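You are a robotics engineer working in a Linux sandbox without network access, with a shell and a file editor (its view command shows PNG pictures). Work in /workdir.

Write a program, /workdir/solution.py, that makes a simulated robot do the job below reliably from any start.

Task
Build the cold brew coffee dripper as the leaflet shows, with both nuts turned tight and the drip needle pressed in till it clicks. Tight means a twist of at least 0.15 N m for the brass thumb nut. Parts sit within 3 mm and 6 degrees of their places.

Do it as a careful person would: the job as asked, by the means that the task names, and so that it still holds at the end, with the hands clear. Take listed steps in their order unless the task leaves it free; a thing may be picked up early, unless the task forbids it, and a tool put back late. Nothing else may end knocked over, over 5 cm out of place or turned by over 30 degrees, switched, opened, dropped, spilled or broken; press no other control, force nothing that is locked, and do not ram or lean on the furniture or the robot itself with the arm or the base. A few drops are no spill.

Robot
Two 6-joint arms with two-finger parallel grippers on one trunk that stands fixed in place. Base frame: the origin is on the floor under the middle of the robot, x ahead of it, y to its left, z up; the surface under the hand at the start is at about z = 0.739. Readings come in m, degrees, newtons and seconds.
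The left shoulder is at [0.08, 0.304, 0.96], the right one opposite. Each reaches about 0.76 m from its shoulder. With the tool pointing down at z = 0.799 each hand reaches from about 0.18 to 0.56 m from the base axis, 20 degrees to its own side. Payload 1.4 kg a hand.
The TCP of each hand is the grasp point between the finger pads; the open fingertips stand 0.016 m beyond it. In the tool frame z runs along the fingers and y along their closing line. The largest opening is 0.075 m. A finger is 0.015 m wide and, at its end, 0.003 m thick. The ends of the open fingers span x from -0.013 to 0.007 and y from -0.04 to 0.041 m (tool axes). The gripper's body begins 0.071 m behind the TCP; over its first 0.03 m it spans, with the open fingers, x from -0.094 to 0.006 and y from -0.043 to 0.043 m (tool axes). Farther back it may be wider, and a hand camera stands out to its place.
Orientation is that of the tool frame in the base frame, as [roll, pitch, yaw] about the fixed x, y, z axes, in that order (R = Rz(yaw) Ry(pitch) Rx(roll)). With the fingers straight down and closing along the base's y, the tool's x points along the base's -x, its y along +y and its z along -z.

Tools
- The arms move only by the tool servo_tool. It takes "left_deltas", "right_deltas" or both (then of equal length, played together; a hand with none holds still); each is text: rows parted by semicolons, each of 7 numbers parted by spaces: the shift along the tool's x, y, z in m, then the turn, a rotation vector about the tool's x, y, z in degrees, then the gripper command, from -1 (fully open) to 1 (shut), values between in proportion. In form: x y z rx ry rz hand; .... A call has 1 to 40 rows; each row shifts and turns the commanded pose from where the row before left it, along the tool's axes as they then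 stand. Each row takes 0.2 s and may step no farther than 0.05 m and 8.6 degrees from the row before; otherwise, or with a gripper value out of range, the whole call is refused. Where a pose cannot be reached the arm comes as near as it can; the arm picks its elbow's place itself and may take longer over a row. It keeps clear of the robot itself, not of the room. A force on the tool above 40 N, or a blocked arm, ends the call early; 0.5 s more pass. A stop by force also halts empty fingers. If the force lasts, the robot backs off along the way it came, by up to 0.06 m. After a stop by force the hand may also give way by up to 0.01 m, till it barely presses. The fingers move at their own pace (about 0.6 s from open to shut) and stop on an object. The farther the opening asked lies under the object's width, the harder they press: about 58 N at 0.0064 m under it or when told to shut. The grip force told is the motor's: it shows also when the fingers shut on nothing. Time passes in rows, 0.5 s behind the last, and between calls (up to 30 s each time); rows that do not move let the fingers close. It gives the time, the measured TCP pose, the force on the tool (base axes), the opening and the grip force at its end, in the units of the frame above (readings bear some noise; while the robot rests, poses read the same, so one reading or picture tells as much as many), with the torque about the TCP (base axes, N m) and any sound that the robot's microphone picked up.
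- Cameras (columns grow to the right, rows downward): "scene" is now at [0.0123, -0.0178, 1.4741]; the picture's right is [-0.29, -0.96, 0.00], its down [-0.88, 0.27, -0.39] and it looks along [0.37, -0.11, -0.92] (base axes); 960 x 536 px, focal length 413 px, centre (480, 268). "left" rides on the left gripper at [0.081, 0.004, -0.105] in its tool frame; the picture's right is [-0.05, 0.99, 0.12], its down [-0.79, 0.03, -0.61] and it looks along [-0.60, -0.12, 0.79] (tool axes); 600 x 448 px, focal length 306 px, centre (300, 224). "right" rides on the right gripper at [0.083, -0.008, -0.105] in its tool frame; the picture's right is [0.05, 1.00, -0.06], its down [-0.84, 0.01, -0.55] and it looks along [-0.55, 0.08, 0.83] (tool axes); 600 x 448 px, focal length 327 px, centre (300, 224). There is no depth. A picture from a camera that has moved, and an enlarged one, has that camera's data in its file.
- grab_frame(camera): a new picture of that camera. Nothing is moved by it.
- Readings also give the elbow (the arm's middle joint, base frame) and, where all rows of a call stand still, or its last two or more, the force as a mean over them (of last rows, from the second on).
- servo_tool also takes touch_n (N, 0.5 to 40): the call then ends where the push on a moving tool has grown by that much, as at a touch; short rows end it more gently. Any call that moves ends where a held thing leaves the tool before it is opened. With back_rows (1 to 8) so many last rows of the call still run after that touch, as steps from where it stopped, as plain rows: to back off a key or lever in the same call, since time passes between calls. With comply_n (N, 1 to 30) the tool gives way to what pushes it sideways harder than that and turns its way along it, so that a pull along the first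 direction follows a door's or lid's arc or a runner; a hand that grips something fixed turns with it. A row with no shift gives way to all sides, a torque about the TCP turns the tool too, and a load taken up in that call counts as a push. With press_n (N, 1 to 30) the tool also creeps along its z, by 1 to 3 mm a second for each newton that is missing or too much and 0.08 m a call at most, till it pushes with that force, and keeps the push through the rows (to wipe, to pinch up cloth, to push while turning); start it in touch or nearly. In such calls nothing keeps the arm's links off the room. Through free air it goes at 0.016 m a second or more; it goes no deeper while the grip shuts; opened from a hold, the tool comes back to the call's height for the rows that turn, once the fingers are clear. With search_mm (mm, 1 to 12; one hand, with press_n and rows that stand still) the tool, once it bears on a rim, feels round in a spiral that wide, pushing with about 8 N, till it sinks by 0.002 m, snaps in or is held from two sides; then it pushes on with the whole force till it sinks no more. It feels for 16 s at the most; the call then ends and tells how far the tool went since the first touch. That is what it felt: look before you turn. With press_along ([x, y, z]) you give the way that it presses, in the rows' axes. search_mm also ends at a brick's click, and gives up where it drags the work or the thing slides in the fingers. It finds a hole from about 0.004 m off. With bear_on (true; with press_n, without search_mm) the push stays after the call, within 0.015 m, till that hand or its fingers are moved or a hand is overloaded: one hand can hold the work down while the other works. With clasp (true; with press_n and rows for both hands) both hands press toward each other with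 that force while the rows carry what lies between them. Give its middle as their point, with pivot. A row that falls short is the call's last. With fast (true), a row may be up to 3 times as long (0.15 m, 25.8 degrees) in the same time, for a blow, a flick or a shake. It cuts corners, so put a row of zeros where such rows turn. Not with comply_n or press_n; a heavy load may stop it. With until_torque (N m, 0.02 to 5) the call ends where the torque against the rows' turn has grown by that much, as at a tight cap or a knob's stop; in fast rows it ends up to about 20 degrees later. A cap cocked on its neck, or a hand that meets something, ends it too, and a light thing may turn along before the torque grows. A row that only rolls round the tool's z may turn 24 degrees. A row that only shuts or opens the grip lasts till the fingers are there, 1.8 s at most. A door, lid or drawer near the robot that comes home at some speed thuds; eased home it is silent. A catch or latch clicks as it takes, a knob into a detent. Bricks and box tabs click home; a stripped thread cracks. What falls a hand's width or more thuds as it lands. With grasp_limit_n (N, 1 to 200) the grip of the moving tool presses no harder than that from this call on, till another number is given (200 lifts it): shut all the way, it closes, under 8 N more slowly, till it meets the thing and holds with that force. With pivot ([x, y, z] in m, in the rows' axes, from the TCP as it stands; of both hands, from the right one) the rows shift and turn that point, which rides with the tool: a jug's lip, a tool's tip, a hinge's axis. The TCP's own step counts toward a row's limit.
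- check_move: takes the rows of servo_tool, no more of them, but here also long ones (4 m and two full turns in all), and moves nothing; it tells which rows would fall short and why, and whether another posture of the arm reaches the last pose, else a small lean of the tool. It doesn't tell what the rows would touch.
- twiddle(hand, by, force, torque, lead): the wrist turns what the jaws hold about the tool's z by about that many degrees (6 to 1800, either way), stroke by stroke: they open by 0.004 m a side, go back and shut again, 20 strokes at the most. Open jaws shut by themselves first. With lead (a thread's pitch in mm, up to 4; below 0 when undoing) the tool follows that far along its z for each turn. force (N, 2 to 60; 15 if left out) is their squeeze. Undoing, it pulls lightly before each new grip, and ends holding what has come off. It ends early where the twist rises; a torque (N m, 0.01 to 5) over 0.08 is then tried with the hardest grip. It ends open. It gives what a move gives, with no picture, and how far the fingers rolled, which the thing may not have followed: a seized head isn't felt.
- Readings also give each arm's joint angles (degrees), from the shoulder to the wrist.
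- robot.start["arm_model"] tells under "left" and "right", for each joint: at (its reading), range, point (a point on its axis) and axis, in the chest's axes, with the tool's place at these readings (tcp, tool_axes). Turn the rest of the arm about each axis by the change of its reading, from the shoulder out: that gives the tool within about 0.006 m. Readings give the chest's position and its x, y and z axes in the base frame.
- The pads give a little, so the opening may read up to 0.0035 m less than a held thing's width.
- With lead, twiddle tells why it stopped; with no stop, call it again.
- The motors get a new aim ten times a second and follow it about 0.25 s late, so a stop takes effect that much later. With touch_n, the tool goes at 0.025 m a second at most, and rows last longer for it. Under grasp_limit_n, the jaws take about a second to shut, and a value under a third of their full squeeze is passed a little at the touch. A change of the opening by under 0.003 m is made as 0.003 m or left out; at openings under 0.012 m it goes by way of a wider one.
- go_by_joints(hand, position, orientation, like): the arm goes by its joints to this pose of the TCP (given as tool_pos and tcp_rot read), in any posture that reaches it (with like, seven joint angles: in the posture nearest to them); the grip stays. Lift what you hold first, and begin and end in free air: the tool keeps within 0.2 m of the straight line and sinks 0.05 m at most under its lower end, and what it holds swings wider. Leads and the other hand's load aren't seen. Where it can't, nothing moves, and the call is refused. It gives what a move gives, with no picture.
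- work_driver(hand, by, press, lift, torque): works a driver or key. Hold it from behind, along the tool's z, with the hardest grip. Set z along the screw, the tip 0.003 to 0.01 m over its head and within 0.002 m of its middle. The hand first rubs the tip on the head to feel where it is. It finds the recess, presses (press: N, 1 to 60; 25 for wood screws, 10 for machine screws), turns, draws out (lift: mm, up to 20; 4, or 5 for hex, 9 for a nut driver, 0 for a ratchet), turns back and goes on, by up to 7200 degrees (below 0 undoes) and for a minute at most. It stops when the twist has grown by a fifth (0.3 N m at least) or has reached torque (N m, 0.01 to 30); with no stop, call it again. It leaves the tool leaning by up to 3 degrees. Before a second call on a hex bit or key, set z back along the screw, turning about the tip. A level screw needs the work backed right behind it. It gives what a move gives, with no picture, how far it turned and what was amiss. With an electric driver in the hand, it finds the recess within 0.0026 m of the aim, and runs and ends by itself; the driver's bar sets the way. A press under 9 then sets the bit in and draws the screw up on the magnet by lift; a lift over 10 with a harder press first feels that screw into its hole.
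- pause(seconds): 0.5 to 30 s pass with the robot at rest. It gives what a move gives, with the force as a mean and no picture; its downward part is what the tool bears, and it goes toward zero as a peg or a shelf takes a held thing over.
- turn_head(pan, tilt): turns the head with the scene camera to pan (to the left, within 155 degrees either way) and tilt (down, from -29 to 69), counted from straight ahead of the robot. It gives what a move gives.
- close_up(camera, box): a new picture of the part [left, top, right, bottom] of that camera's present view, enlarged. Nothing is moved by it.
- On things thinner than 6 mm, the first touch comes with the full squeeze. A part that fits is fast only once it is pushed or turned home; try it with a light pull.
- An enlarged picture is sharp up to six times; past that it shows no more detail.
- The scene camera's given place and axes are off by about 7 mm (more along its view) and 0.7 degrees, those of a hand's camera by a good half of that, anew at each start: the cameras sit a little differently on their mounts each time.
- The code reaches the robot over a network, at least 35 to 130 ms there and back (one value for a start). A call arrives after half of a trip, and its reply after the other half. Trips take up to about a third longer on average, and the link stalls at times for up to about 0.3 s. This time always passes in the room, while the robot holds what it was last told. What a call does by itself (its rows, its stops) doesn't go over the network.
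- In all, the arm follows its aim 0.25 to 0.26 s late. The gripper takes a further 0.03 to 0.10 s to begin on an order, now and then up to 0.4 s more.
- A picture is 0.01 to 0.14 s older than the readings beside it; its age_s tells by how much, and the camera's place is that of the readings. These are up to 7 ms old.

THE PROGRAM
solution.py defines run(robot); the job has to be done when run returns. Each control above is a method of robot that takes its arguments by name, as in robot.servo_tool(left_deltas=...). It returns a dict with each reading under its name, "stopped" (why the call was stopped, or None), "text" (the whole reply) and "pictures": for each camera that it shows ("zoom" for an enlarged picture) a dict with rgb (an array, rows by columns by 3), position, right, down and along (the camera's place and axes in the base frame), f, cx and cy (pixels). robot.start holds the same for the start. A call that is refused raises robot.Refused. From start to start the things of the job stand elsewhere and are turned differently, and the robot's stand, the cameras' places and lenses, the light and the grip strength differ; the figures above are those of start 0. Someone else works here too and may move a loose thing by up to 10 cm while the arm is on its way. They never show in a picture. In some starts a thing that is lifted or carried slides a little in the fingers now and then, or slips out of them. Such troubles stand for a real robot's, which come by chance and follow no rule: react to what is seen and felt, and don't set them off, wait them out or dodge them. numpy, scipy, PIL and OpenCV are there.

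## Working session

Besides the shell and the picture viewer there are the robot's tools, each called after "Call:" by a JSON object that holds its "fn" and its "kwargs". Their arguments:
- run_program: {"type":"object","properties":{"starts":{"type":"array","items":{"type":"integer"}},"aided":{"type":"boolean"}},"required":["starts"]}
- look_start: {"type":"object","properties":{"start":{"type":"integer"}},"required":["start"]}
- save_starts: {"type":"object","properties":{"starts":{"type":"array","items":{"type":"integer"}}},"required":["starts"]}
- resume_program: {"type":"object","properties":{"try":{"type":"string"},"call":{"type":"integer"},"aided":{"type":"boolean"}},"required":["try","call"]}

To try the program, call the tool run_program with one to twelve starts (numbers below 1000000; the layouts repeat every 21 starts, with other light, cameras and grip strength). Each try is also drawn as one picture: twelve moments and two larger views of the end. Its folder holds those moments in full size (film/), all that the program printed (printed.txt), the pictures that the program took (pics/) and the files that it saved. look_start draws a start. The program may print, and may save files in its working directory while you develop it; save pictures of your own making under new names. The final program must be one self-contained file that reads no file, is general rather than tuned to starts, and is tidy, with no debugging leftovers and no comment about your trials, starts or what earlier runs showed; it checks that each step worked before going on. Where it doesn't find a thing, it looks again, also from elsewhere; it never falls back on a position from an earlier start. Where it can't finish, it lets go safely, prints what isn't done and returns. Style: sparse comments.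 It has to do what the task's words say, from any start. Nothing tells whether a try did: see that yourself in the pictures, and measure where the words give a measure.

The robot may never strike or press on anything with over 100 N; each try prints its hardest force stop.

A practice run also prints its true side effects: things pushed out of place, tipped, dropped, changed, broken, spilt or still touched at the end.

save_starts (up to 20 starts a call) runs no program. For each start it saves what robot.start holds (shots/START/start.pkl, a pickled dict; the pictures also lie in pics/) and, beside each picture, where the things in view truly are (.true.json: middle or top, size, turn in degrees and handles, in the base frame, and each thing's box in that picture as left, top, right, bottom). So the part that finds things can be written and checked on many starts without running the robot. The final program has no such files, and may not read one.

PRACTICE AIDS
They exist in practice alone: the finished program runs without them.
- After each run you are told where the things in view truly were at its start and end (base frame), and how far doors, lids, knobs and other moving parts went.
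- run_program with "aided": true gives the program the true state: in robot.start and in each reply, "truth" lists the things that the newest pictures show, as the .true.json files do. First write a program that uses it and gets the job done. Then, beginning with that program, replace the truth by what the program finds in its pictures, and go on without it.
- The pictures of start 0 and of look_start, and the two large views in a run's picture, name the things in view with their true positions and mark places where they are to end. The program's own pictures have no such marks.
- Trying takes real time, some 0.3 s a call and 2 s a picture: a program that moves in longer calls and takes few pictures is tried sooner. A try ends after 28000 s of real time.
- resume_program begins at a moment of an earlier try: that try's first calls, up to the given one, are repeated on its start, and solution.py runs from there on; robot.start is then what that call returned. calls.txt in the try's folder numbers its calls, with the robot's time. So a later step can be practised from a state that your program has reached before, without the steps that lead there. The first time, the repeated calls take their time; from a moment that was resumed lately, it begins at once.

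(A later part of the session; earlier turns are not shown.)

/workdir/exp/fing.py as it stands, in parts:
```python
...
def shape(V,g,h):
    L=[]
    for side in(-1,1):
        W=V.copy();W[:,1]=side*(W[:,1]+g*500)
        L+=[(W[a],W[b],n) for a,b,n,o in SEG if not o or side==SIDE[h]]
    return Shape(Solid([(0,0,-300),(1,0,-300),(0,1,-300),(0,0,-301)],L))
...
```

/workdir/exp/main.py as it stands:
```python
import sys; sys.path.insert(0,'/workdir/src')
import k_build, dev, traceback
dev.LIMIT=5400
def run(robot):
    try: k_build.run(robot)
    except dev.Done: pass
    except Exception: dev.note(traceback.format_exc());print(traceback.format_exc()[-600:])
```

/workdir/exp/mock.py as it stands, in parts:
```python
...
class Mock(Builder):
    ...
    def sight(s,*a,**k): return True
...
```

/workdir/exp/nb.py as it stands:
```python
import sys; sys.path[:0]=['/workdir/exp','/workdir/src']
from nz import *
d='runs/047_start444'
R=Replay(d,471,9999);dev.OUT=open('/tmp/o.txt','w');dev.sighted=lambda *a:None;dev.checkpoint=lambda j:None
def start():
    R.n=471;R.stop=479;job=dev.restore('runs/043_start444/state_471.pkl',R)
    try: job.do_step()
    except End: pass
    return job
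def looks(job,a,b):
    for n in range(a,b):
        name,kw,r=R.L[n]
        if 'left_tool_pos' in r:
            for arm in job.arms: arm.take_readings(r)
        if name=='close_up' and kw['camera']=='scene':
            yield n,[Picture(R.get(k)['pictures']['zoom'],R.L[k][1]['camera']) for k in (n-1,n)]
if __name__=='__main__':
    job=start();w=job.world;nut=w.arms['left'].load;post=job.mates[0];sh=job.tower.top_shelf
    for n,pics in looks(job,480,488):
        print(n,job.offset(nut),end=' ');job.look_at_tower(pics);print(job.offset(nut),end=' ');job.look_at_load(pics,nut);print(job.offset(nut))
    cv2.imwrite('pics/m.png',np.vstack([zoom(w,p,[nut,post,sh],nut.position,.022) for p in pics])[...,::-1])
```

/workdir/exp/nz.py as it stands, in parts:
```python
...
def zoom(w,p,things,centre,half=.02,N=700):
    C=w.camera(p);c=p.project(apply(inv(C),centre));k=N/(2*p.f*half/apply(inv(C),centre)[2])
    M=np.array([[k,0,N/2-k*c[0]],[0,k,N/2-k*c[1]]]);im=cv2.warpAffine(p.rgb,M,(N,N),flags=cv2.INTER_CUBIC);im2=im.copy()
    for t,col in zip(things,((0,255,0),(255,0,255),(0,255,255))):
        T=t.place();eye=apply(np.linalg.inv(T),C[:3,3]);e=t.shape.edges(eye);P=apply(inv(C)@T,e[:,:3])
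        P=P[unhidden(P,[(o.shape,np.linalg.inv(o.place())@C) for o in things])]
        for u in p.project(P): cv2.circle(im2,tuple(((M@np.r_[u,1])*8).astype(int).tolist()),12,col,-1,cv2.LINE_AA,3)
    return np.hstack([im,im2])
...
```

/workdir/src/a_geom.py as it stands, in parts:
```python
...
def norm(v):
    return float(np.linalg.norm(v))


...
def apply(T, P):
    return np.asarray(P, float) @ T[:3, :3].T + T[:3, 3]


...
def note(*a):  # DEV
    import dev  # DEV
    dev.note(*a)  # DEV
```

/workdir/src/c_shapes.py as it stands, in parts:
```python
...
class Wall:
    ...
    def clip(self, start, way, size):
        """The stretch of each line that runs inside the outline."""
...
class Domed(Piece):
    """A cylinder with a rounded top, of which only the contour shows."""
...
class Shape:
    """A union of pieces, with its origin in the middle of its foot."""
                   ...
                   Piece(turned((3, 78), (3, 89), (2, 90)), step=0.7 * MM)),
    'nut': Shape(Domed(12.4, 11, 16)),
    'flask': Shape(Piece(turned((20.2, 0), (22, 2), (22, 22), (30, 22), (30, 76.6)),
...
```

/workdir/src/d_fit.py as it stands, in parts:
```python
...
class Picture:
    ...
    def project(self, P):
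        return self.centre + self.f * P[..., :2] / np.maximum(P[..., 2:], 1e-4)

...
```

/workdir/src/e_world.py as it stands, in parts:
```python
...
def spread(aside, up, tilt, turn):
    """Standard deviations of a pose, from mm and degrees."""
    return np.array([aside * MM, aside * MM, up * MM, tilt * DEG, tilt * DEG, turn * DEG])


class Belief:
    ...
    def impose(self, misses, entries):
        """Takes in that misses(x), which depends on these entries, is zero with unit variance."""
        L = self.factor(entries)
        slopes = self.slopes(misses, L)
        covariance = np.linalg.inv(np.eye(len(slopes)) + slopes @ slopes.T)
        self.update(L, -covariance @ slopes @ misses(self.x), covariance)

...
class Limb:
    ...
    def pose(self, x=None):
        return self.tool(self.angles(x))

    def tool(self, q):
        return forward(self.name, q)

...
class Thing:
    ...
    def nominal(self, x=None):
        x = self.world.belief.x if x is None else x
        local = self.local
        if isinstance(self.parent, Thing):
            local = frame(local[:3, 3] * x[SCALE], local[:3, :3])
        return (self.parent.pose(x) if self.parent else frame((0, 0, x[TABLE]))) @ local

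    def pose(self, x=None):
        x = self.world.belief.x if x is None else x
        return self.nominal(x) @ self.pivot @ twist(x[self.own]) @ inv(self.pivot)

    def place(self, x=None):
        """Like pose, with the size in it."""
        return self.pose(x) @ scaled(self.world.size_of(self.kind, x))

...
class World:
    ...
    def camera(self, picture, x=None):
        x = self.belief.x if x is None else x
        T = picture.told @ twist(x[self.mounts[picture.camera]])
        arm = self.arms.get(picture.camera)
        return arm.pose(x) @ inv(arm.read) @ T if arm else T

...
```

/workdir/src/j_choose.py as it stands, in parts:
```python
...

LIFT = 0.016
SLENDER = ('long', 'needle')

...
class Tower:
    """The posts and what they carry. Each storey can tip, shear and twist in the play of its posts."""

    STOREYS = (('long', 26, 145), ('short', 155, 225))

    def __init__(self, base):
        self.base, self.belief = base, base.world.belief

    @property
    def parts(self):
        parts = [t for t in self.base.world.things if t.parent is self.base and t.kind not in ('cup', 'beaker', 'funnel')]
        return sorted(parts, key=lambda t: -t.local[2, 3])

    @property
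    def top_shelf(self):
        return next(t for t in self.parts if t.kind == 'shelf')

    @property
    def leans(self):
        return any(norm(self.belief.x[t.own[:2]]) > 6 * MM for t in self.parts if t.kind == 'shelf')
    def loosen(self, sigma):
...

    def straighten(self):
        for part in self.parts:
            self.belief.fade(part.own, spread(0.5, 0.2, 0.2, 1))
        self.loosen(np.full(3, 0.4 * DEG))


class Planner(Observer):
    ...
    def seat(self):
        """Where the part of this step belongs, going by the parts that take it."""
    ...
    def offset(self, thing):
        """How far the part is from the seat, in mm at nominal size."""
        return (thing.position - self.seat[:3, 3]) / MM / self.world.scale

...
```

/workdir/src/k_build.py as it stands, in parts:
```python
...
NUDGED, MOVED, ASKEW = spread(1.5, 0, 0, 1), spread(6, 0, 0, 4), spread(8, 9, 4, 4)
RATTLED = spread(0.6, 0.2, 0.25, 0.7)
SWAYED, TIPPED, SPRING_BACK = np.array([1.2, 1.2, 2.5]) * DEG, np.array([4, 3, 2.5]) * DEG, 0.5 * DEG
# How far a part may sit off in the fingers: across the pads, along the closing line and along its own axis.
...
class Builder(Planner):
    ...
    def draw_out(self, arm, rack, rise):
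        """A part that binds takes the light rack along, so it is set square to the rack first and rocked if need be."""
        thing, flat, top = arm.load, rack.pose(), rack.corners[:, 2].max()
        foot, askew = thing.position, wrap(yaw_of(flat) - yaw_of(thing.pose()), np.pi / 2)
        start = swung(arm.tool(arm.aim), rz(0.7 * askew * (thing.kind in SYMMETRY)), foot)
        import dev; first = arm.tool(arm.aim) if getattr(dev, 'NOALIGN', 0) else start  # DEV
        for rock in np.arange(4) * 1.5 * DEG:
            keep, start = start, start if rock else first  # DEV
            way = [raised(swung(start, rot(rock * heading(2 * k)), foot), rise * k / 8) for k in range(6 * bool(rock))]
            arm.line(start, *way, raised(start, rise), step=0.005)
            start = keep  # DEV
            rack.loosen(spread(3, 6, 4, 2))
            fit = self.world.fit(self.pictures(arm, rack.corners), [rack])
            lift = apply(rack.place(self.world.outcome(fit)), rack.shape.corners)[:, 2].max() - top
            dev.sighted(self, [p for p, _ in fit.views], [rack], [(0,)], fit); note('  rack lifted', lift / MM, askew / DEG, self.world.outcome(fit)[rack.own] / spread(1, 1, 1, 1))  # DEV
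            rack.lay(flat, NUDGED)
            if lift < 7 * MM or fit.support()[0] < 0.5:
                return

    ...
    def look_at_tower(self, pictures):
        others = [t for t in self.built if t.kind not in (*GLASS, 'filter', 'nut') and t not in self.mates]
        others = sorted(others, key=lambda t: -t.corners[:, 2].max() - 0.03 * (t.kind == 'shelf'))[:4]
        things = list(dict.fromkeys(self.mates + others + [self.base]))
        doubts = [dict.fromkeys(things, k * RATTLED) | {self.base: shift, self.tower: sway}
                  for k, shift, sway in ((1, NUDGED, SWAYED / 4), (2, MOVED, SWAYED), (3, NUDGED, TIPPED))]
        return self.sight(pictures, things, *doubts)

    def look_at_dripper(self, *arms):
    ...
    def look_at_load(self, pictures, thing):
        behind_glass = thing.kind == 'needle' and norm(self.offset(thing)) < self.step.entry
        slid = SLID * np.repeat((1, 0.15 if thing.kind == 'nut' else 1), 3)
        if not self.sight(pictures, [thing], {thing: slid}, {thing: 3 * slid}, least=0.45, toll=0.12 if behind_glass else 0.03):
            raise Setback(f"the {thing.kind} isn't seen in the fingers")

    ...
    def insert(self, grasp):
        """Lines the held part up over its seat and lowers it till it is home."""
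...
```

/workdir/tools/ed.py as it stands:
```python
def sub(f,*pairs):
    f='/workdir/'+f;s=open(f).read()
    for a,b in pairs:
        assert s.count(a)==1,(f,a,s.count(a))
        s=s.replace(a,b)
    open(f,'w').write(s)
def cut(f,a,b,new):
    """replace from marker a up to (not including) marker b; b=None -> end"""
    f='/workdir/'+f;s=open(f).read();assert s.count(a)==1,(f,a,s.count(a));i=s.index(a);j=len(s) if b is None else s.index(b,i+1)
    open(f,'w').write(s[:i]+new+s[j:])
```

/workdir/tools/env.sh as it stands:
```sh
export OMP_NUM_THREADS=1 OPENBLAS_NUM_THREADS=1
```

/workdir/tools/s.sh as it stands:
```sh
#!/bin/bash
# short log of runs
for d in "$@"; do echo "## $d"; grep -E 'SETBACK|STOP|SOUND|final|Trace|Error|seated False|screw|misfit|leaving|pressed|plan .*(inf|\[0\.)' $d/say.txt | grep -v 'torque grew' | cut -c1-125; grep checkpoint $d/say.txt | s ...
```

```bash
cd /workdir && . tools/env.sh && python - <<'E'
import sys; sys.path.insert(0,'tools')
from ed import *
sub('src/j_choose.py',("""    def straighten(self):
""","""    def knit(self, part, mate, step):
        \"\"\"Takes in that two parts stay together where the one fits the other.\"\"\"
        joint = np.array([(step.x or mate.local[0, 3] / MM * (len(step.on) == 2)), 0, step.z + step.snug / 2]) * MM

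        def miss(x):
            point = apply(self.base.place(x), joint)
            return np.subtract(*[apply(t.pose(x) @ inv(t.nominal(x)), point) if t.parent else point for t in (part, mate)])[:2] / PLAY

        min(part, mate, key=lambda t: t.shape.reach).loosen(RATTLED * max(0.2, norm(miss(self.belief.x)) - 1.5))
        self.belief.impose(miss, np.r_[part.own, mate.own])

    def straighten(self):
"""),("""LIFT = 0.016
""","""LIFT, PLAY = 0.016, 0.6 * MM
RATTLED = spread(0.6, 0.2, 0.25, 0.7)
"""))
sub('src/k_build.py',("RATTLED = spread(0.6, 0.2, 0.25, 0.7)\n",""),("""        return self.sight(pictures, things, *doubts)
""","""        self.tower.loosen(SWAYED / 12)
        for part, step in zip(self.built, STEPS):
            for mate in self.mates_of(step):
                self.tower.knit(part, mate, step)
        return self.sight(pictures, things, *doubts)
"""))
sub('src/j_choose.py',("""    @property
    def mates(self):
        return [self.built[k] for k in self.step.on] or [self.base]
""","""    def mates_of(self, step):
        return [self.built[k] for k in step.on] or [self.base]

    @property
    def mates(self):
        return self.mates_of(self.step)
"""))
E
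cat > /tmp/a.py <<'E'
import sys; sys.path[:0]=['/workdir/exp','/workdir/src']
from nb import *
import time
job=start();w=job.world;nut=w.arms['left'].load;post=job.mates[0];sh=job.tower.top_shelf
def rel(job,i,j,z):
    p=apply(inv(job.built[j].pose()),apply(job.built[i].place(),UP*z*MM))[:2]/MM/job.world.scale;p[0]-=72*np.sign(p[0]);return p
dev.sighted=lambda j,p,t,tried,f:print(*['%.2f'%r[0] for r in tried],end=' | ')
for n,pics in looks(job,480,581):
    t0=time.time();job.look_at_tower(pics);job.look_at_load(pics,nut);print(n,job.offset(nut),rel(job,10,11,78),'%.2f'%(time.time()-t0),w.belief.x[sh.own]/spread(1,1,1,1))
    if n==574: cv2.imwrite('pics/m.png',np.vstack([zoom(w,p,[nut,post,sh],nut.position,.022,600) for p in pics])[...,::-1])
for t in job.built: print(t.kind,w.belief.x[t.own]/spread(1,1,1,1),np.sqrt(np.diag(w.belief.P))[t.own]/spread(1,1,1,1))
E
timeout 400 python /tmp/a.py
```

```text
0.80 0.77 | 0.78 | 480 [ 5.5  -0.86 21.53] [-0.1  -0.49] 0.76 [ 0.13  0.47  0.53  0.14 -0.11  0.12]
0.80 | 0.78 | 484 [3.79 1.2  5.64] [ 0.01 -0.58] 0.40 [ 0.09  0.36  0.51  0.23 -0.14  0.04]
0.80 | 0.77 | 487 [ 3.58 -0.09  7.41] [ 0.01 -0.61] 0.40 [ 0.13  0.33  0.48  0.22 -0.15  0.07]
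0.79 0.77 | 0.79 | 491 [ 2.95 -0.14  4.89] [ 0.13 -0.61] 0.75 [ 0.22 -1.83  0.5   0.97 -0.16 -0.08]
0.81 | 0.77 | 498 [4.63 0.19 4.85] [ 0.23 -0.64] 0.41 [ 0.25 -2.07  0.49  1.   -0.16 -0.05]
0.81 0.78 | 0.78 | 505 [ 1.45 -1.38  8.5 ] [ 0.32 -0.62] 0.72 [ 0.18 -0.27  0.47  0.37 -0.16  0.05]
0.81 | 0.77 | 512 [-1.08  1.33  8.92] [ 0.3  -0.55] 0.42 [ 0.16  0.13  0.46  0.23 -0.15  0.24]
0.80 | 0.80 | 519 [-1.95 -0.62  7.39] [ 0.23 -0.56] 0.42 [ 0.13  0.16  0.46  0.21 -0.15  0.19]
0.81 | 0.77 | 524 [-3.98  0.15  7.48] [ 0.18 -0.53] 0.39 [ 0.13  0.16  0.46  0.21 -0.15  0.2 ]
0.81 | 0.78 | 531 [-3.29  1.1   6.07] [ 0.2  -0.55] 0.40 [ 0.1   0.08  0.47  0.25 -0.15  0.13]
0.81 | 0.80 | 538 [-3.08 -0.73  6.17] [ 0.23 -0.52] 0.38 [ 0.13  0.11  0.47  0.25 -0.15  0.13]
0.81 | 0.76 | 545 [-0.86  0.02  5.69] [ 0.24 -0.57] 0.39 [ 0.18  0.08  0.45  0.27 -0.15  0.13]
0.80 0.78 | 0.79 | 550 [-0.4   0.91  3.79] [ 0.56 -0.54] 0.68 [ 0.01 -0.5   0.46  0.66 -0.15  0.05]
0.81 0.79 | 0.70 0.73 | 555 [-1.88  2.56  8.94] [ 0.28 -0.34] 0.77 [-0.12 -0.24  0.45  0.66 -0.15  0.08]
0.80 | 0.78 | 562 [-4.4   0.78  8.08] [ 0.2  -0.33] 0.41 [ 0.01 -0.2   0.46  0.65 -0.15 -0.02]
0.80 | 0.77 | 569 [-2.07  0.06  4.27] [ 0.13 -0.32] 0.39 [ 0.03 -0.17  0.45  0.6  -0.15 -0.05]
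0.79 | 0.79 | 574 [-1.35 -0.44  2.06] [ 0.03 -0.4 ] 0.40 [-0.33 -0.28  0.46  0.64 -0.15 -0.04]
0.81 0.78 | 0.77 | 579 [-1.89 -2.46  5.94] [ 0.28 -0.33] 0.83 [ 0.06  0.03  0.45  0.44 -0.15  0.1 ]
cup [-0.08 -0.08  0.24 -0.02 -0.25  0.33] [0.26 0.26 0.24 0.3  0.3  0.92]
beaker [-0.19  0.14  1.15  0.28 -0.32 -1.48] [0.03 0.05 0.05 0.03 0.03 0.59]
funnel [-0.64  0.17  0.22 -0.33  0.17  0.94] [0.26 0.27 0.53 0.66 0.66 1.91]
long [-0.02 -0.02  0.46 -0.05  0.35 -0.19] [0.3  0.3  0.25 0.15 0.16 0.86]
long [ 0.08  0.02 -0.41  0.07 -0.16 -1.26] [0.3  0.3  0.3  0.16 0.17 1.02]
shelf [-0.05 -0.43 -0.18 -0.    0.19  0.38] [0.15 0.16 0.16 0.11 0.07 0.1 ]
amber [ 0.27  0.05  0.12  0.06 -0.15 -0.03] [0.25 0.27 0.19 0.19 0.2  0.84]
filter [ 0.26 -0.13  0.35 -0.02  0.15  0.53] [0.33 0.31 0.33 0.25 0.26 1.17]
dish [-0.11 -0.41  0.38 -0.96  0.75  0.59] [0.15 0.2  0.17 0.12 0.14 0.72]
short [ 0.75  0.32  0.3   0.31 -0.37 -3.53] [0.25 0.18 0.29 0.16 0.21 0.28]
short [-0.63 -0.15  1.1  -0.18  0.44  1.16] [0.24 0.18 0.18 0.09 0.14 0.23]
shelf [ 0.06  0.03  0.45  0.44 -0.15  0.1 ] [0.15 0.19 0.14 0.06 0.04 0.09]
nut [-0.16 -0.09  1.05  1.22  1.12 -1.8 ] [0.37 0.31 0.3  0.33 0.32 1.2 ]
```

View /workdir/pics/m.png

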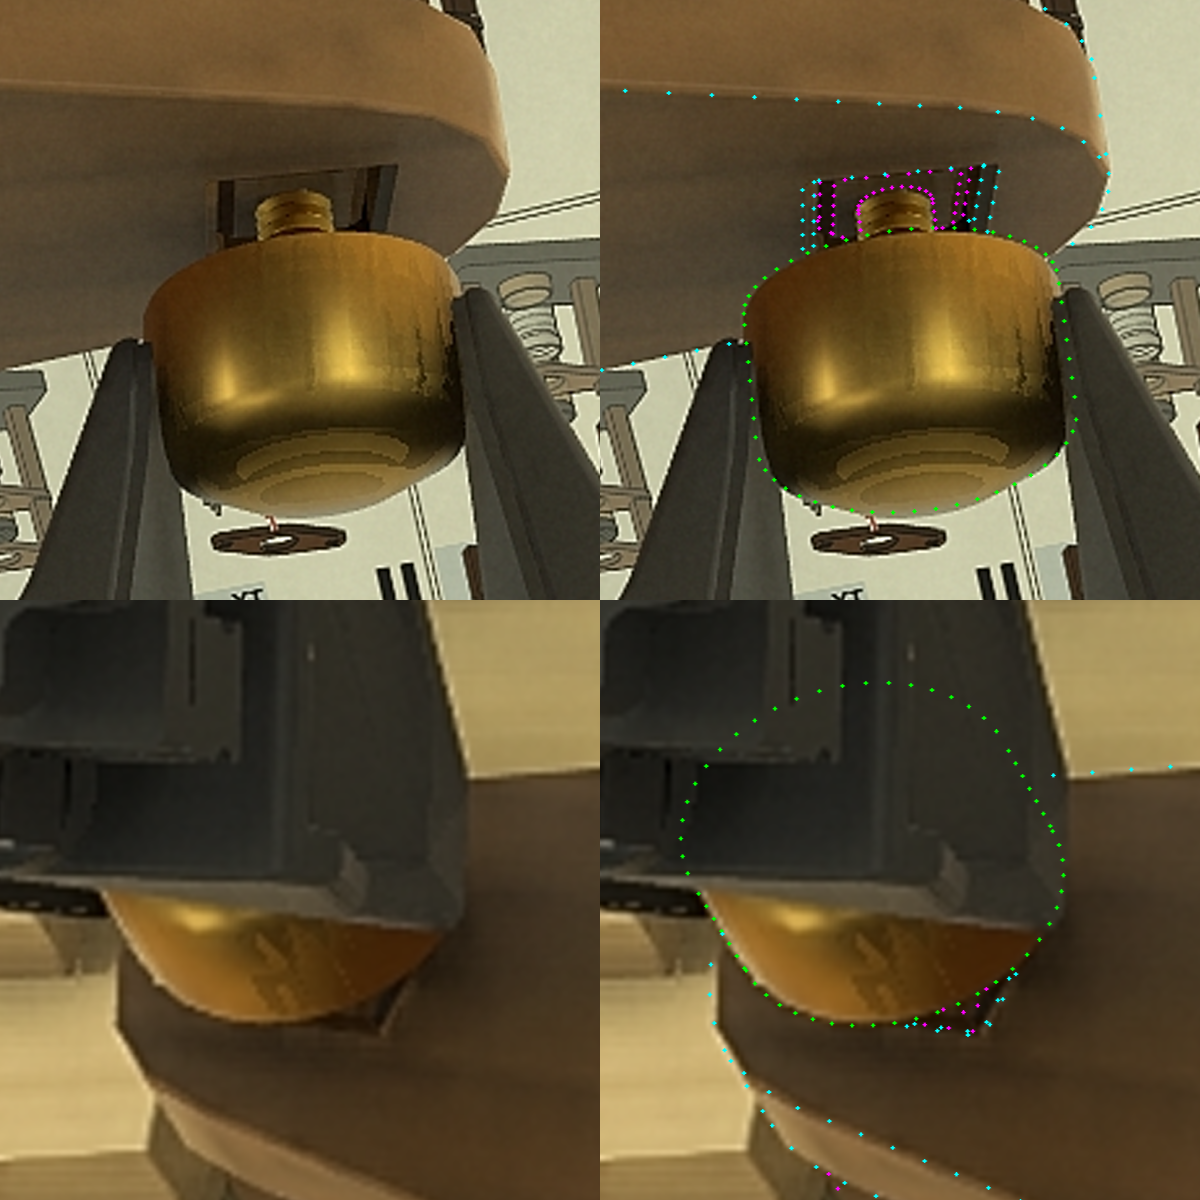

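```bash
cd /workdir && . tools/env.sh && cat > /tmp/a.py <<'E'
import sys; sys.path[:0]=['/workdir/exp','/workdir/src']
from nb import *
import time
def crop(w,p,c,half):
    P=apply(inv(w.camera(p)),c);uv=p.project(P);h=p.f*half/P[2]
    a,b=np.clip([uv-h,uv+h],0,p.size).astype(int)
    q=copy(p);q.__dict__={k:v for k,v in p.__dict__.items() if k not in('tones','hues','pyramid')};q.rgb=p.rgb[a[1]:b[1],a[0]:b[0]];q.centre=p.centre-a;q.size=b-a;return q
for mode in ('crop','scale','r12.2','r12.6'):
  job=start();w=job.world;nut=w.arms['left'].load;post=job.mates[0];sh=job.tower.top_shelf
  if mode[0]=='r': nut.shape=Shape(Domed(float(mode[1:]),11,16))
  for n,pics in looks(job,480,581):
    if n not in (480,484,487,545,550,569,574): continue
    if mode=='scale': w.belief.loosen(SCALE,.003);job.base.loosen(spread(1,1,0,.3))
    job.look_at_tower(pics);job.look_at_load(pics,nut);o=job.offset(nut)
    if mode=='crop':
        job.tower.loosen(SWAYED/3);sh.loosen(RATTLED);post.loosen(RATTLED);nut.loosen(PINCHED*(1,.3,1,0,0,0));job.sight([crop(w,p,job.seat[:3,3],.03) for p in pics],[nut,post,sh])
    print(mode,n,o,job.offset(nut),'%.4f'%w.scale)
E
timeout 400 python /tmp/a.py
```

```text
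crop 480 [ 5.5  -0.86 21.53] [ 5.76 -0.77 21.23] 0.9319
crop 484 [4.09 1.3  5.4 ] [4.14 1.28 5.18] 0.9319
crop 487 [4.09 0.02 6.93] [ 4.1  -0.08  6.85] 0.9318
crop 545 [-0.48  0.11  4.93] [-1.12  0.03  4.94] 0.9318
crop 550 [-0.14  0.94  3.18] [0.06 1.03 3.3 ] 0.9318
crop 569 [-1.77 -0.09  3.78] [-1.89 -0.04  3.49] 0.9317
crop 574 [-0.8  -0.47  1.55] [-0.84 -0.34  1.8 ] 0.9317
scale 480 [ 5.5  -0.87 21.75] [ 5.5  -0.87 21.75] 0.9315
scale 484 [3.94 1.23 5.69] [3.94 1.23 5.69] 0.9312
scale 487 [ 3.58 -0.09  7.63] [ 3.58 -0.09  7.63] 0.9311
scale 545 [-1.09 -0.01  5.85] [-1.09 -0.01  5.85] 0.9329
scale 550 [-0.33  0.92  3.73] [-0.33  0.92  3.73] 0.9327
scale 569 [-2.38 -0.14  4.4 ] [-2.38 -0.14  4.4 ] 0.9321
scale 574 [-1.42 -0.57  2.01] [-1.42 -0.57  2.01] 0.9323
r12.2 480 [ 5.15 -0.87 21.58] [ 5.15 -0.87 21.58] 0.9320
r12.2 484 [3.38 1.19 5.74] [3.38 1.19 5.74] 0.9319
r12.2 487 [ 3.2  -0.11  7.52] [ 3.2  -0.11  7.52] 0.9319
r12.2 545 [-1.36  0.01  5.68] [-1.36  0.01  5.68] 0.9319
r12.2 550 [-0.94  0.91  3.83] [-0.94  0.91  3.83] 0.9319
r12.2 569 [-2.87 -0.17  4.37] [-2.87 -0.17  4.37] 0.9318
r12.2 574 [-1.97 -0.63  2.13] [-1.97 -0.63  2.13] 0.9318
r12.6 480 [ 5.76 -0.9  21.52] [ 5.76 -0.9  21.52] 0.9319
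r12.6 484 [4.11 1.15 5.56] [4.11 1.15 5.56] 0.9319
r12.6 487 [ 3.93 -0.12  7.3 ] [ 3.93 -0.12  7.3 ] 0.9319
r12.6 545 [-0.69 -0.01  5.47] [-0.69 -0.01  5.47] 0.9319
r12.6 550 [-0.26  0.89  3.62] [-0.26  0.89  3.62] 0.9318
r12.6 569 [-2.16 -0.19  4.13] [-2.16 -0.19  4.13] 0.9318
r12.6 574 [-1.27 -0.62  1.89] [-1.27 -0.62  1.89] 0.9318
```

```bash
cd /workdir && . tools/env.sh && sed -i 's/Domed(12.4, 11, 16)/Domed(12.5, 11, 16)/' src/c_shapes.py && python - <<'E'
import sys; sys.path.insert(0,'tools')
from ed import *
sub('src/k_build.py',("""        import dev; first = arm.tool(arm.aim) if getattr(dev, 'NOALIGN', 0) else start  # DEV
""","        import dev  # DEV\n"),("            keep, start = start, start if rock else first  # DEV\n",""),("            start = keep  # DEV\n",""))
E
timeout 500 python exp/mock.py 2 5 | cut -c1-200; cp exp/main.py solution.py
```

```text
2 built 17 sim 763 calls 344 cpu 21 
5 built 17 sim 756 calls 350 cpu 23 
```

Call:
{"fn": "run_program", "kwargs": {"starts": [443,446], "aided": true}}

```text
start 443: the program ran to its end; ended at 1068 s after 627 calls; force stops 0; side effects: none; picture: runs/048_start443/film.png
truly, at the start (base frame, m): dripper base middle [0.36, 0.052, 0.757], turned -87.0 degrees; long post middle [0.605, 0.218, 0.829], turned 86.0 degrees; short post middle [0.608, 0.171, 0.809], turned -4.0 degrees; short post middle [0.612, 0.124, 0.809], turned 6.0 degrees; dripper shelf middle [0.358, -0.154, 0.766], turned -166.0 degrees; dripper shelf middle [0.379, -0.271, 0.766], turned -161.0 degrees; cork cup middle [0.558, -0.26, 0.76], turned -155.0 degrees; coffee beaker middle [0.438, 0.294, 0.787], turned 84.0 degrees; beaker funnel middle [0.558, -0.421, 0.755], turned -98.0 degrees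; amber grounds glass middle [0.333, 0.206, 0.776], turned -107.0 degrees; steel filter middle [0.551, 0.413, 0.769], turned -80.0 degrees; shower dish middle [0.537, 0.046, 0.753], turned 113.0 degrees; blue water flask middle [0.516, -0.147, 0.783], turned -97.0 degrees; flask lid middle [0.327, 0.409, 0.752], turned -162.0 degrees; brass thumb nut middle [0.407, -0.47, 0.752], turned -122.0 degrees; brass thumb nut middle [0.288, -0.475, 0.752], turned 114.0 degrees
truly, at the end (base frame, m): dripper base middle [0.36, 0.052, 0.757], turned -87.0 degrees; long post middle [0.357, 0.125, 0.836], turned 89.0 degrees; short post middle [0.363, -0.021, 0.948], turned -92.0 degrees; long post middle [0.363, -0.021, 0.836], turned -178.0 degrees; short post middle [0.357, 0.125, 0.948], turned -2.0 degrees; dripper shelf middle [0.36, 0.052, 0.978], turned -87.0 degrees; dripper shelf middle [0.36, 0.052, 0.897], turned -88.0 degrees; cork cup middle [0.36, 0.052, 0.772], turned -90.0 degrees; coffee beaker middle [0.361, 0.052, 0.803], turned 45.0 degrees; beaker funnel middle [0.36, 0.052, 0.85], turned -35.0 degrees; amber grounds glass middle [0.36, 0.051, 0.905], turned 157.0 degrees; steel filter middle [0.361, 0.051, 0.903], turned -133.0 degrees; shower dish middle [0.36, 0.051, 0.941], turned 115.0 degrees; blue water flask middle [0.36, 0.053, 1.0], turned -67.0 degrees; flask lid middle [0.36, 0.052, 1.042], turned 107.0 degrees; brass thumb nut middle [0.363, -0.021, 0.992], turned -141.0 degrees
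The dripper is built.

start 446: the program ran to its end; ended at 1101 s after 687 calls; force stops 0; side effects: none; picture: runs/048_start446/film.png
truly, at the start (base frame, m): dripper base middle [0.447, -0.061, 0.755], turned -99.0 degrees; long post middle [0.633, 0.191, 0.821], turned 95.0 degrees; short post middle [0.642, 0.149, 0.803], turned 112.0 degrees; long post middle [0.624, 0.233, 0.821], turned -165.0 degrees; short post middle [0.652, 0.107, 0.803], turned 14.0 degrees; dripper shelf middle [0.567, -0.21, 0.763], turned 162.0 degrees; dripper shelf middle [0.562, -0.324, 0.763], turned -175.0 degrees; cork cup middle [0.254, -0.321, 0.758], turned 163.0 degrees; coffee beaker middle [0.527, 0.156, 0.783], turned 31.0 degrees; beaker funnel middle [0.579, 0.013, 0.754], turned 150.0 degrees; amber grounds glass middle [0.613, -0.052, 0.773], turned 19.0 degrees; steel filter middle [0.381, 0.279, 0.767], turned -72.0 degrees; shower dish middle [0.395, 0.357, 0.752], turned 37.0 degrees; blue water flask middle [0.512, 0.285, 0.779], turned -147.0 degrees; flask lid middle [0.305, 0.119, 0.751], turned 91.0 degrees; brass thumb nut middle [0.402, -0.457, 0.751], turned -91.0 degrees
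truly, at the end (base frame, m): dripper base middle [0.447, -0.061, 0.755], turned -99.0 degrees; long post middle [0.458, 0.005, 0.828], turned 78.0 degrees; short post middle [0.436, -0.128, 0.931], turned 76.0 degrees; long post middle [0.436, -0.128, 0.828], turned 169.0 degrees; short post middle [0.458, 0.006, 0.931], turned -14.0 degrees; dripper shelf middle [0.447, -0.061, 0.959], turned -99.0 degrees; dripper shelf middle [0.447, -0.061, 0.884], turned -99.0 degrees; cork cup middle [0.448, -0.062, 0.769], turned 171.0 degrees; coffee beaker middle [0.448, -0.062, 0.798], turned 5.0 degrees; beaker funnel middle [0.449, -0.062, 0.841], turned 136.0 degrees; amber grounds glass middle [0.447, -0.061, 0.892], turned 11.0 degrees; steel filter middle [0.448, -0.06, 0.889], turned -110.0 degrees; shower dish middle [0.448, -0.06, 0.924], turned -15.0 degrees; blue water flask middle [0.447, -0.06, 0.979], turned 171.0 degrees; flask lid middle [0.447, -0.06, 1.017], turned 63.0 degrees; brass thumb nut middle [0.436, -0.128, 0.971], turned -103.0 degrees
The dripper is built.
```

```bash
cd /workdir && for r in runs/048_*; do tools/s.sh $r | cut -c1-420; done
```

```text
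## runs/048_start443
32/62/73 SETBACK Astray('the cup is no longer where it was')
374/546/835 screw right lean 24 sweep 132
432/711/1292   misfit 8.27 [0.58 0.8 -0. ]
436/715/1309   misfit 0.014 [0.53 0.83 -0. ]
442/719/1323   misfit 0.603 [0.92 -0.53 -0. ]
468/755/1373 screw left lean 16 sweep 140
523/923/1811   misfit 4.34 [-2.37 -0.5 -0. ]
527/926/1825   misfit 0.429 [0.81 -0.89 -0. ]
533/930/1836   misfit 0.52 [-0.73 -0.72 -0. ]
589/1015/1958   pressed [-0.33 0.25 0.93] [2. -0.1 5.6] [-0.07 0.23 0.17 2.53 0.05 -0.02]
590/1016/1963   pressed [-0.97 1.22 -0.03] [2.1 -3.3 10.7] [-0.07 0.44 0.38 5.35 -0.12 0.04]
591/1018/1969   pressed [-2.39 2.68 -1.68] [0.5 1.9 12. ] [-0.07 0.66 0.59 8.26 -0.23 0.12]
592/1019/1975 SOUND heard: snap
592/1019/1975   pressed [-4.04 3.25 -3.06] [1.8 -1.1 17.5] [-0.07 0.87 0.81 11.02 -0.44 0.25]
626/1068/2046 == final 17 real 2046 cpu 82 {'servo_tool': 1787, 'turn_head': 1, 'pause': 4, 'grab_frame': 8, 'close_up': 156,
29/56/66 == checkpoint 0 s 1.0128 table 0.7429 real 66 cpu 1
117/180/266 == checkpoint 3 s 1.0182 table 0.7424 real 266 c
596/1022/1983 == checkpoint 16 s 1.0165 table 0.7431 real 19
627/1068/2047 truth s 1.020 [0.36, 0.052, 0.757] -87 nut [72 -1.] [235.3 251 ]; lid [0 0.] [284.3 300 ]; flask [-1 0.] [212.7 290.2]; dish [ 1 -0.] [183.3 202 ]; filter [1 1.] [130.4 180.4]; glass [ 1 -0.] [126.5 190.2]; funnel [0 0.] [ 92.2 115.7]; beaker [0 1.] [ 15.7 101 ]; cup [0 0.] [11.8 44.1]; shelf [0 0.] [145.1 154.9] y-1; shelf [0 0.] [224.5 235.3] y0; post [-72 1.] [154.9 245.1] y-5; post [72 -1.] [ 12.7 1
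## runs/048_start446
157/210/329   pressed [1.34 0.23 5.72] [5.8 -9.1 0.8] [-0.03 0.41 -0.34 2.47 -1.41 0.28]
158/211/331   pressed [-4.31 0.45 3.9 ] [3.6 -2.5 1. ] [-0.03 0.72 -0.13 4.84 -2.84 0.38]
159/212/333   pressed [-9.44 2.36 -2.27] [-0.6 2.9 4.6] [-0.03 1.03 0.07 6.79 -3.97 0.27]
189/248/388 plan shelf 1.32 right [0. 55. 71. 39. 1. 5.] lean 16 16 home
389/530/869 screw right lean 16 sweep 140
442/682/1299   misfit 9.41 [1.56 0.66 -0. ]
446/686/1317   misfit 0.613 [1.43 0.69 -0. ]
452/690/1331   misfit 0.38 [0.55 -0.04 -0. ]
478/725/1384 screw left lean 31 sweep 100
567/939/1990   misfit 4.82 [-5.88 1.72 -0. ]
571/942/2004   misfit 0.716 [-0.93 0.27 -0. ]
577/946/2016   misfit 0.802 [-1.19 0.2 -0. ]
627/1016/2123   pressed [-2.14 1.22 0.45] [6.6 -5. 5.6] [-0.05 0.25 0.18 3.4 0.06 -0.12]
628/1017/2128   pressed [-2.95 2.28 -0.25] [5. -4.8 8.8] [-0.05 0.54 0.41 7.02 0.05 0.03]
629/1018/2134   pressed [-6.66 4.66 -3.46] [0.4 -1.1 10.6] [-0.05 0.83 0.65 10.31 -0.06 0.22]
648/1038/2186   pressed [-1.23 0.05 0.41] [5.5 -5.1 6.4] [-0.07 0.49 -0.21 3.53 -0.18 -0.07]
649/1039/2191   pressed [-2.93 1.85 -1.47] [4.5 -3.8 8.8] [-0.07 0.78 0.02 7.06 -0.42 -0.12]
650/1040/2196   pressed [-4.83 3.11 -3.54] [2.7 -3.2 12.4] [-0.07 1.07 0.26 10.46 -0.54 -0.05]
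651/1041/2202 SOUND heard: snap
651/1041/2202   pressed [-7.25 4.71 -6.48] [2.8 -2.7 15.5] [-0.07 1.36 0.49 13.58 -0.68 0.06]
686/1101/2284 == final 17 real 2284 cpu 86 {'servo_tool': 2024, 'turn_head': 1, 'pause': 2, 'grab_frame': 10, 'close_up': 148
29/56/65 == checkpoint 0 s 0.9312 table 0.7411 real 65 cpu 1
107/156/248 == checkpoint 3 s 0.9369 table 0.7418 real 248 c
655/1045/2211 == checkpoint 16 s 0.9342 table 0.7419 real 22
687/1101/2285 truth s 0.935 [0.447, -0.061, 0.755] -99 nut [73 -0.] [235.3 252.4]; lid [-1 -0.] [284.5 300.5]; flask [-1 -0.] [213.9 290.9]; dish [-1 1.] [185 203.2]; filter [-1 1.] [131.6 181.8]; glass [0 0.] [127.3 190.4]; funnel [1 2.] [ 93 116.6]; beaker [1 1.] [ 16 101.6]; cup [1 1.] [11.8 43.9]; shelf [0 0.] [145.5 155.1] y0; shelf [0 0.] [225.7 235.3] y0; post [-73 0.] [155.1 246 ] y-5; post [73 -0.] [ 12.8 16
```

```bash
cd /workdir && awk -F/ '$1>=140 && $1<=189' runs/048_start446/say.txt | grep -v -e settle -e truth | cut -c1-150 | head -70; awk -F/ '$1>=29 && $1<=50' runs/048_start443/say.txt | grep -v -e settle -e truth | cut -c1-150 | head -20
```

```text
141/193/299     sight#52 base,funnel,cup 0.81 0.75/504 0.73/78 z2 2 d [-0.11 0.1 -0.29]
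141/193/299     sight#53 long 0.84 0.88/157 0.84/22 z2 2 d [0.06 -0.01 0.02]
141/193/299   lined up [-0.77 0.34 16.98] 0.0606
142/195/301   down 9.5 [0.25 -1.25 11.17] [0.8 0.1 1.5]
143/196/305   down 2.5 [4.16 0.97 10.32] [-4.9 3.6 5.6]
147/199/311     sight#54 base,funnel,cup 0.82 0.76/481 0.74/89 z2 4 d [0.76 0.65 0.77]
147/199/311     sight#55 long 0.76 0.82/163 0.59/23 z2 7 d [-0.09 0.14 0.03]
151/202/316     sight#56 base,funnel,cup 0.80 0.75/524 0.71/73 z2 9 d [-1.59 -1.53 0.31]
151/202/316     sight#57 long 0.82 0.88/157 0.75/24 z2 2 d [-0.09 0.06 0.01]
151/202/316   lined up [-1.02 3.16 14.31] 0.658
154/205/320     sight#58 base,funnel,cup 0.83 0.77/471 0.73/91 z2 2 d [0. 0.36 -0.51]
154/205/320     sight#59 long 0.80 0.86/158 0.68/22 z2 7 d [-0.14 0.12 0. ]
154/205/320   lined up [0.41 -2.07 19.29] 0.322
155/207/323   down 9.5 [1.16 -0.96 11.43] [1.5 -1.5 2. ]
156/208/327   down 2.5 [2.8 1.28 5.04] [0.3 -1.1 2.6]
157/210/329   pressed [1.34 0.23 5.72] [5.8 -9.1 0.8] [-0.03 0.41 -0.34 2.47 -1.41 0.28]
158/211/331   pressed [-4.31 0.45 3.9 ] [3.6 -2.5 1. ] [-0.03 0.72 -0.13 4.84 -2.84 0.38]
159/212/333   pressed [-9.44 2.36 -2.27] [-0.6 2.9 4.6] [-0.03 1.03 0.07 6.79 -3.97 0.27]
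162/216/338     sight#60 base,funnel,cup 0.84 0.78/813 z2 4 d [-0.17 -0.45 0.57]
162/216/339     sight#61 long 0.84 0.87/188 z2 1 d [0.38 0.08 0.06]
162/216/339   seated True [0.22 0.09 0.11] 0.105
162/216/339 == checkpoint 4 s 0.9351 table 0.7420 real 339 cpu 30 {'servo_tool': 260, 'turn_head': 1, 'pause': 1, 'grab_frame': 6, 'close_up': 42}
162/216/339 plan long 1.57 left [-13. 51. 65. 29. 11. 15.] lean 37 37 home
165/220/343     sight#62 long 0.88 0.89/186 0.93/123 z2 5 d [-0.53 -1.94 -0.24]
169/227/349  gap 19.6 20.6 [-0.38 -0.01 0.55]
172/229/353     sight#63 rack 0.00 0.83/77 0.75/141 z2 2 d [0.18 -0.23 1.66]
172/229/353   rack lifted 1.66 6.82 [-0.46 -0.25 0.58 0.52 0.29 0.6 ]
175/233/361     sight#64 base,long,funnel,cup 0.81 0.79 0.74/1035 0.79/1130 z2 29 d [0.01 0.06 0.27]
175/233/361     sight#65 long 0.88 0.90/161 0.91/82 z2 1 d [-0.8 0.56 0.16]
179/237/368     sight#66 base,long,funnel,cup 0.82 0.74/991 0.80/1120 z2 7 d [-0.02 0.12 -0.01]
179/237/368     sight#67 long 0.87 0.90/157 0.91/81 z2 4 d [-0.31 0.08 -0.07]
179/237/368   lined up [-1.69 1.8 16.71] 0.445
182/240/373     sight#68 base,long,funnel,cup 0.81 0.73/1010 0.80/1133 z2 7 d [-0.08 0.29 -0.25]
182/240/373     sight#69 long 0.86 0.89/157 0.87/80 z2 0 d [0.02 -0. -0.01]
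182/240/373   lined up [-0.04 -0.94 18.96] 0.25
183/242/376   down 9.5 [-0.73 -0.37 10.36] [0.3 0.9 2.9]
184/243/379   down 2.5 [-0.49 -0.49 2.49] [-3.2 2.6 1. ]
185/244/381   down -1.5 [-0.77 0.09 0.19] [0.2 -1.5 6.1]
189/248/387     sight#70 base,long,funnel,cup 0.80 0.67/804 0.80/1125 z2 8 d [-0.4 -0.43 0.29]
189/248/387     sight#71 long 0.81 0.82/154 0.83/226 z2 2 d [0.1 0.18 0.1 ]
189/248/387   seated True [0.07 0.17 0.08] 0.187
189/248/387 == checkpoint 5 s 0.9347 table 0.7420 real 387 cpu 32 {'servo_tool': 299, 'turn_head': 1, 'pause': 1, 'grab_frame': 8, 'close_up': 48}
189/248/388 plan shelf 1.32 right [0. 55. 71. 39. 1. 5.] lean 16 16 home
29/56/66 == checkpoint 0 s 1.0128 table 0.7429 real 66 cpu 16 {'servo_tool': 38, 'turn_head': 1, 'pause': 1, 'grab_frame': 6, 'close_up': 4}
29/56/67 plan cup 1.89 right [5. 54. 71. 39. 0. 0.] lean 16 16 home
32/62/73     sight#9 cup 0.13 0.12 0.15 0.34/180 0.10/186 z2 14 d [18.81 10.7 23.47]
32/62/73 SETBACK Astray('the cup is no longer where it was')
43/70/84 review base 1.18 1
43/70/84 review beaker 0.973 1
43/70/84 review funnel 1.21 1
43/70/84 review long 1.19 1
43/70/84 review long 1.16 1
43/70/84 review shelf 1.15 1
43/70/84 review shelf 1.12 1
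43/70/84 review amber 1.03 1
43/70/84 review filter 1.2 1
43/70/84 review dish 1.15 1
43/70/84 review short 1.23 0.56
43/70/84 review short 1.15 0.987
43/70/84 review nut 1.21 1
43/70/84 review nut 1.18 1
43/70/85 review flask 0.993 1
43/70/85 review needle 1.2 1
```

```bash
cd /workdir && awk -F/ '$1>=612 && $1<=686' runs/048_start446/say.txt | grep -v -e settle -e truth -e 'base 0' | cut -c1-150 | head -50; grep -h -e tighten -e ' back' runs/048_start44*/say.txt | cut -c1-80 | awk '{printf "%s %s; ", $2=="back"?"BACK":"", $3} END{print ""}'
```

```text
612/997/2084     sight#185 rack 0.00 0.84/148 0.79/202 z2 3 d [-3.62 -0.73 0.17]
612/997/2084   rack lifted 0.198 13 [-3.75 0.07 -0.33 0.16 0.36 -1.18]
615/1003/2093     sight#187 needle 0.82 0.81/150 0.92/85 z2 3 d [-0.78 0.54 0.24]
619/1007/2100     sight#189 needle 0.72 0.60 0.49 0.77/139 0.71/64 z2 3 d [0.03 -0.07 -0.2 ]
619/1007/2100   lined up [-1.48 0.41 13.75] 0.591
622/1010/2105     sight#191 needle 0.73 0.62 0.51 0.78/139 0.72/63 z2 1 d [0.07 -0.01 -0.04]
622/1010/2105   lined up [-0.64 0.92 16.21] 0.277
623/1012/2109   down 8.5 [-0.81 0.13 7.35] [8.2 -6.1 2.9]
624/1014/2114   down 1.5 [-0.18 -0.34 2.06] [6.7 -6.4 3.6]
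626/1014/2116     sight#193 needle 0.73 0.63 0.51 0.83/108 0.58/36 z2 1 d [0.03 -0.03 -0.02]
627/1016/2123   pressed [-2.14 1.22 0.45] [6.6 -5. 5.6] [-0.05 0.25 0.18 3.4 0.06 -0.12]
628/1017/2128   pressed [-2.95 2.28 -0.25] [5. -4.8 8.8] [-0.05 0.54 0.41 7.02 0.05 0.03]
629/1018/2134   pressed [-6.66 4.66 -3.46] [0.4 -1.1 10.6] [-0.05 0.83 0.65 10.31 -0.06 0.22]
633/1022/2151     sight#195 needle 0.81 0.84/139 0.85/81 z2 5 d [-0.15 -0.02 -0.02]
637/1027/2158     sight#197 needle 0.71 0.59 0.48 0.73/139 0.74/64 z2 4 d [0.09 -0.05 -0. ]
637/1027/2158   lined up [-0.31 2.37 15.39] 0.548
640/1030/2163     sight#199 needle 0.73 0.62 0.50 0.77/139 0.75/61 z2 4 d [0.08 -0.09 -0.03]
640/1030/2163   lined up [-0.14 1.27 14.85] 0.019
643/1032/2168     sight#201 needle 0.72 0.61 0.50 0.74/139 0.78/62 z2 5 d [0.08 -0.08 0. ]
643/1032/2168   lined up [-0.79 0.77 15.35] 0.25
644/1034/2170   down 8.5 [-0.34 -0.34 9.04] [7.9 -5.9 2.5]
645/1036/2176   down 1.5 [-0.19 -0.76 2.34] [8. -5.5 3.6]
647/1036/2178     sight#203 needle 0.75 0.84/108 0.62/35 z2 1 d [0. -0. -0.01]
648/1038/2186   pressed [-1.23 0.05 0.41] [5.5 -5.1 6.4] [-0.07 0.49 -0.21 3.53 -0.18 -0.07]
649/1039/2191   pressed [-2.93 1.85 -1.47] [4.5 -3.8 8.8] [-0.07 0.78 0.02 7.06 -0.42 -0.12]
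650/1040/2196   pressed [-4.83 3.11 -3.54] [2.7 -3.2 12.4] [-0.07 1.07 0.26 10.46 -0.54 -0.05]
651/1041/2202 SOUND heard: snap
651/1041/2202   pressed [-7.25 4.71 -6.48] [2.8 -2.7 15.5] [-0.07 1.36 0.49 13.58 -0.68 0.06]
655/1045/2211     sight#205 needle 0.76 0.78/141 0.81/79 z2 2 d [0.17 -0.22 0.34]
655/1045/2211   seated True [0.28 -0.23 0.34] 0.0401
655/1045/2211 == checkpoint 16 s 0.9342 table 0.7419 real 2211 cpu 79 {'servo_tool': 1964, 'turn_head': 1, 'pause': 2, 'grab_frame': 10, 'close_up': 1
655/1045/2212 plan lid 2.43 right [60. 42. 101. 5. -0. -0.] lean 31 31 home
658/1062/2226     sight#206 lid 0.84 0.86/257 z2 1 d [0.26 -0.74 -0.57]
662/1068/2231  gap 54.2 56.1 [-2.61 1.38 1.31]
666/1075/2242     sight#208 lid 0.81 0.81/241 0.86/153 z2 5 d [0.43 0.3 -0.88]
670/1079/2249     sight#210 lid 0.47 0.78 0.80/238 0.88/136 z2 2 d [1.23 0.91 1.16]
670/1079/2249   lined up [1. 1.19 35.39] 0.368
673/1082/2254     sight#212 lid 0.81 0.78 0.79/236 0.88/139 z2 22 d [-0.14 -0.3 -0.36]
673/1082/2254   lined up [-1.44 -0.65 34.41] 0.384
676/1084/2259     sight#214 lid 0.80 0.78/238 0.88/138 z2 4 d [-0.09 -0.08 -0.06]
676/1084/2259   lined up [-0.75 -0.03 34.69] 0.15
677/1086/2262   down 27.5 [-0.26 0.06 27.91] [8.5 4. 4.7]
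678/1088/2264   down 20.5 [-0.08 0.3 20.35] [5.8 3.8 4.6]
679/1090/2266   down 13.5 [-0.55 0.3 13.51] [7.7 4.5 4.3]
680/1091/2268   down 6.5 [-1.16 -0.15 7.3 ] [7.2 4.1 3.7]
681/1093/2273   down -1.5 [-0.05 0.43 0.29] [6.2 3.3 4.6]
685/1096/2280     sight#216 lid 0.79 0.78/241 0.83/181 z2 3 d [0.18 0.67 0.12]
685/1096/2280   seated True [0.07 0.61 0.11] 0.00957
686/1101/2284 == final 17 real 2284 cpu 86 {'servo_tool': 2024, 'turn_head': 1, 'pause': 2, 'grab_frame': 10, 'close_up': 148, 'go_by_joints': 18}
 0.108;  0.146;  0.214;  0.215;  0.242;  0.248;  0.269;  0.294; BACK -0.11;  0.0979;  0.134;  0.171;  0.227;  0.214;  0.251;  0.28; BACK -0.151;  0.0336;  0.0709;  0.123;  0.169;  0.201;  0.25;  0.236;  0.281; BACK -0.13;  0.0771;  0.0877;  0.173;  0.163;  0.203;  0.211;  0.239;  0.231;  0.24;  0.164;  0.18;  0.178;  0.171;  0.15;  0.0809;  0.104;  0.205;  0.243;  0.273; BACK -0.16; 
```

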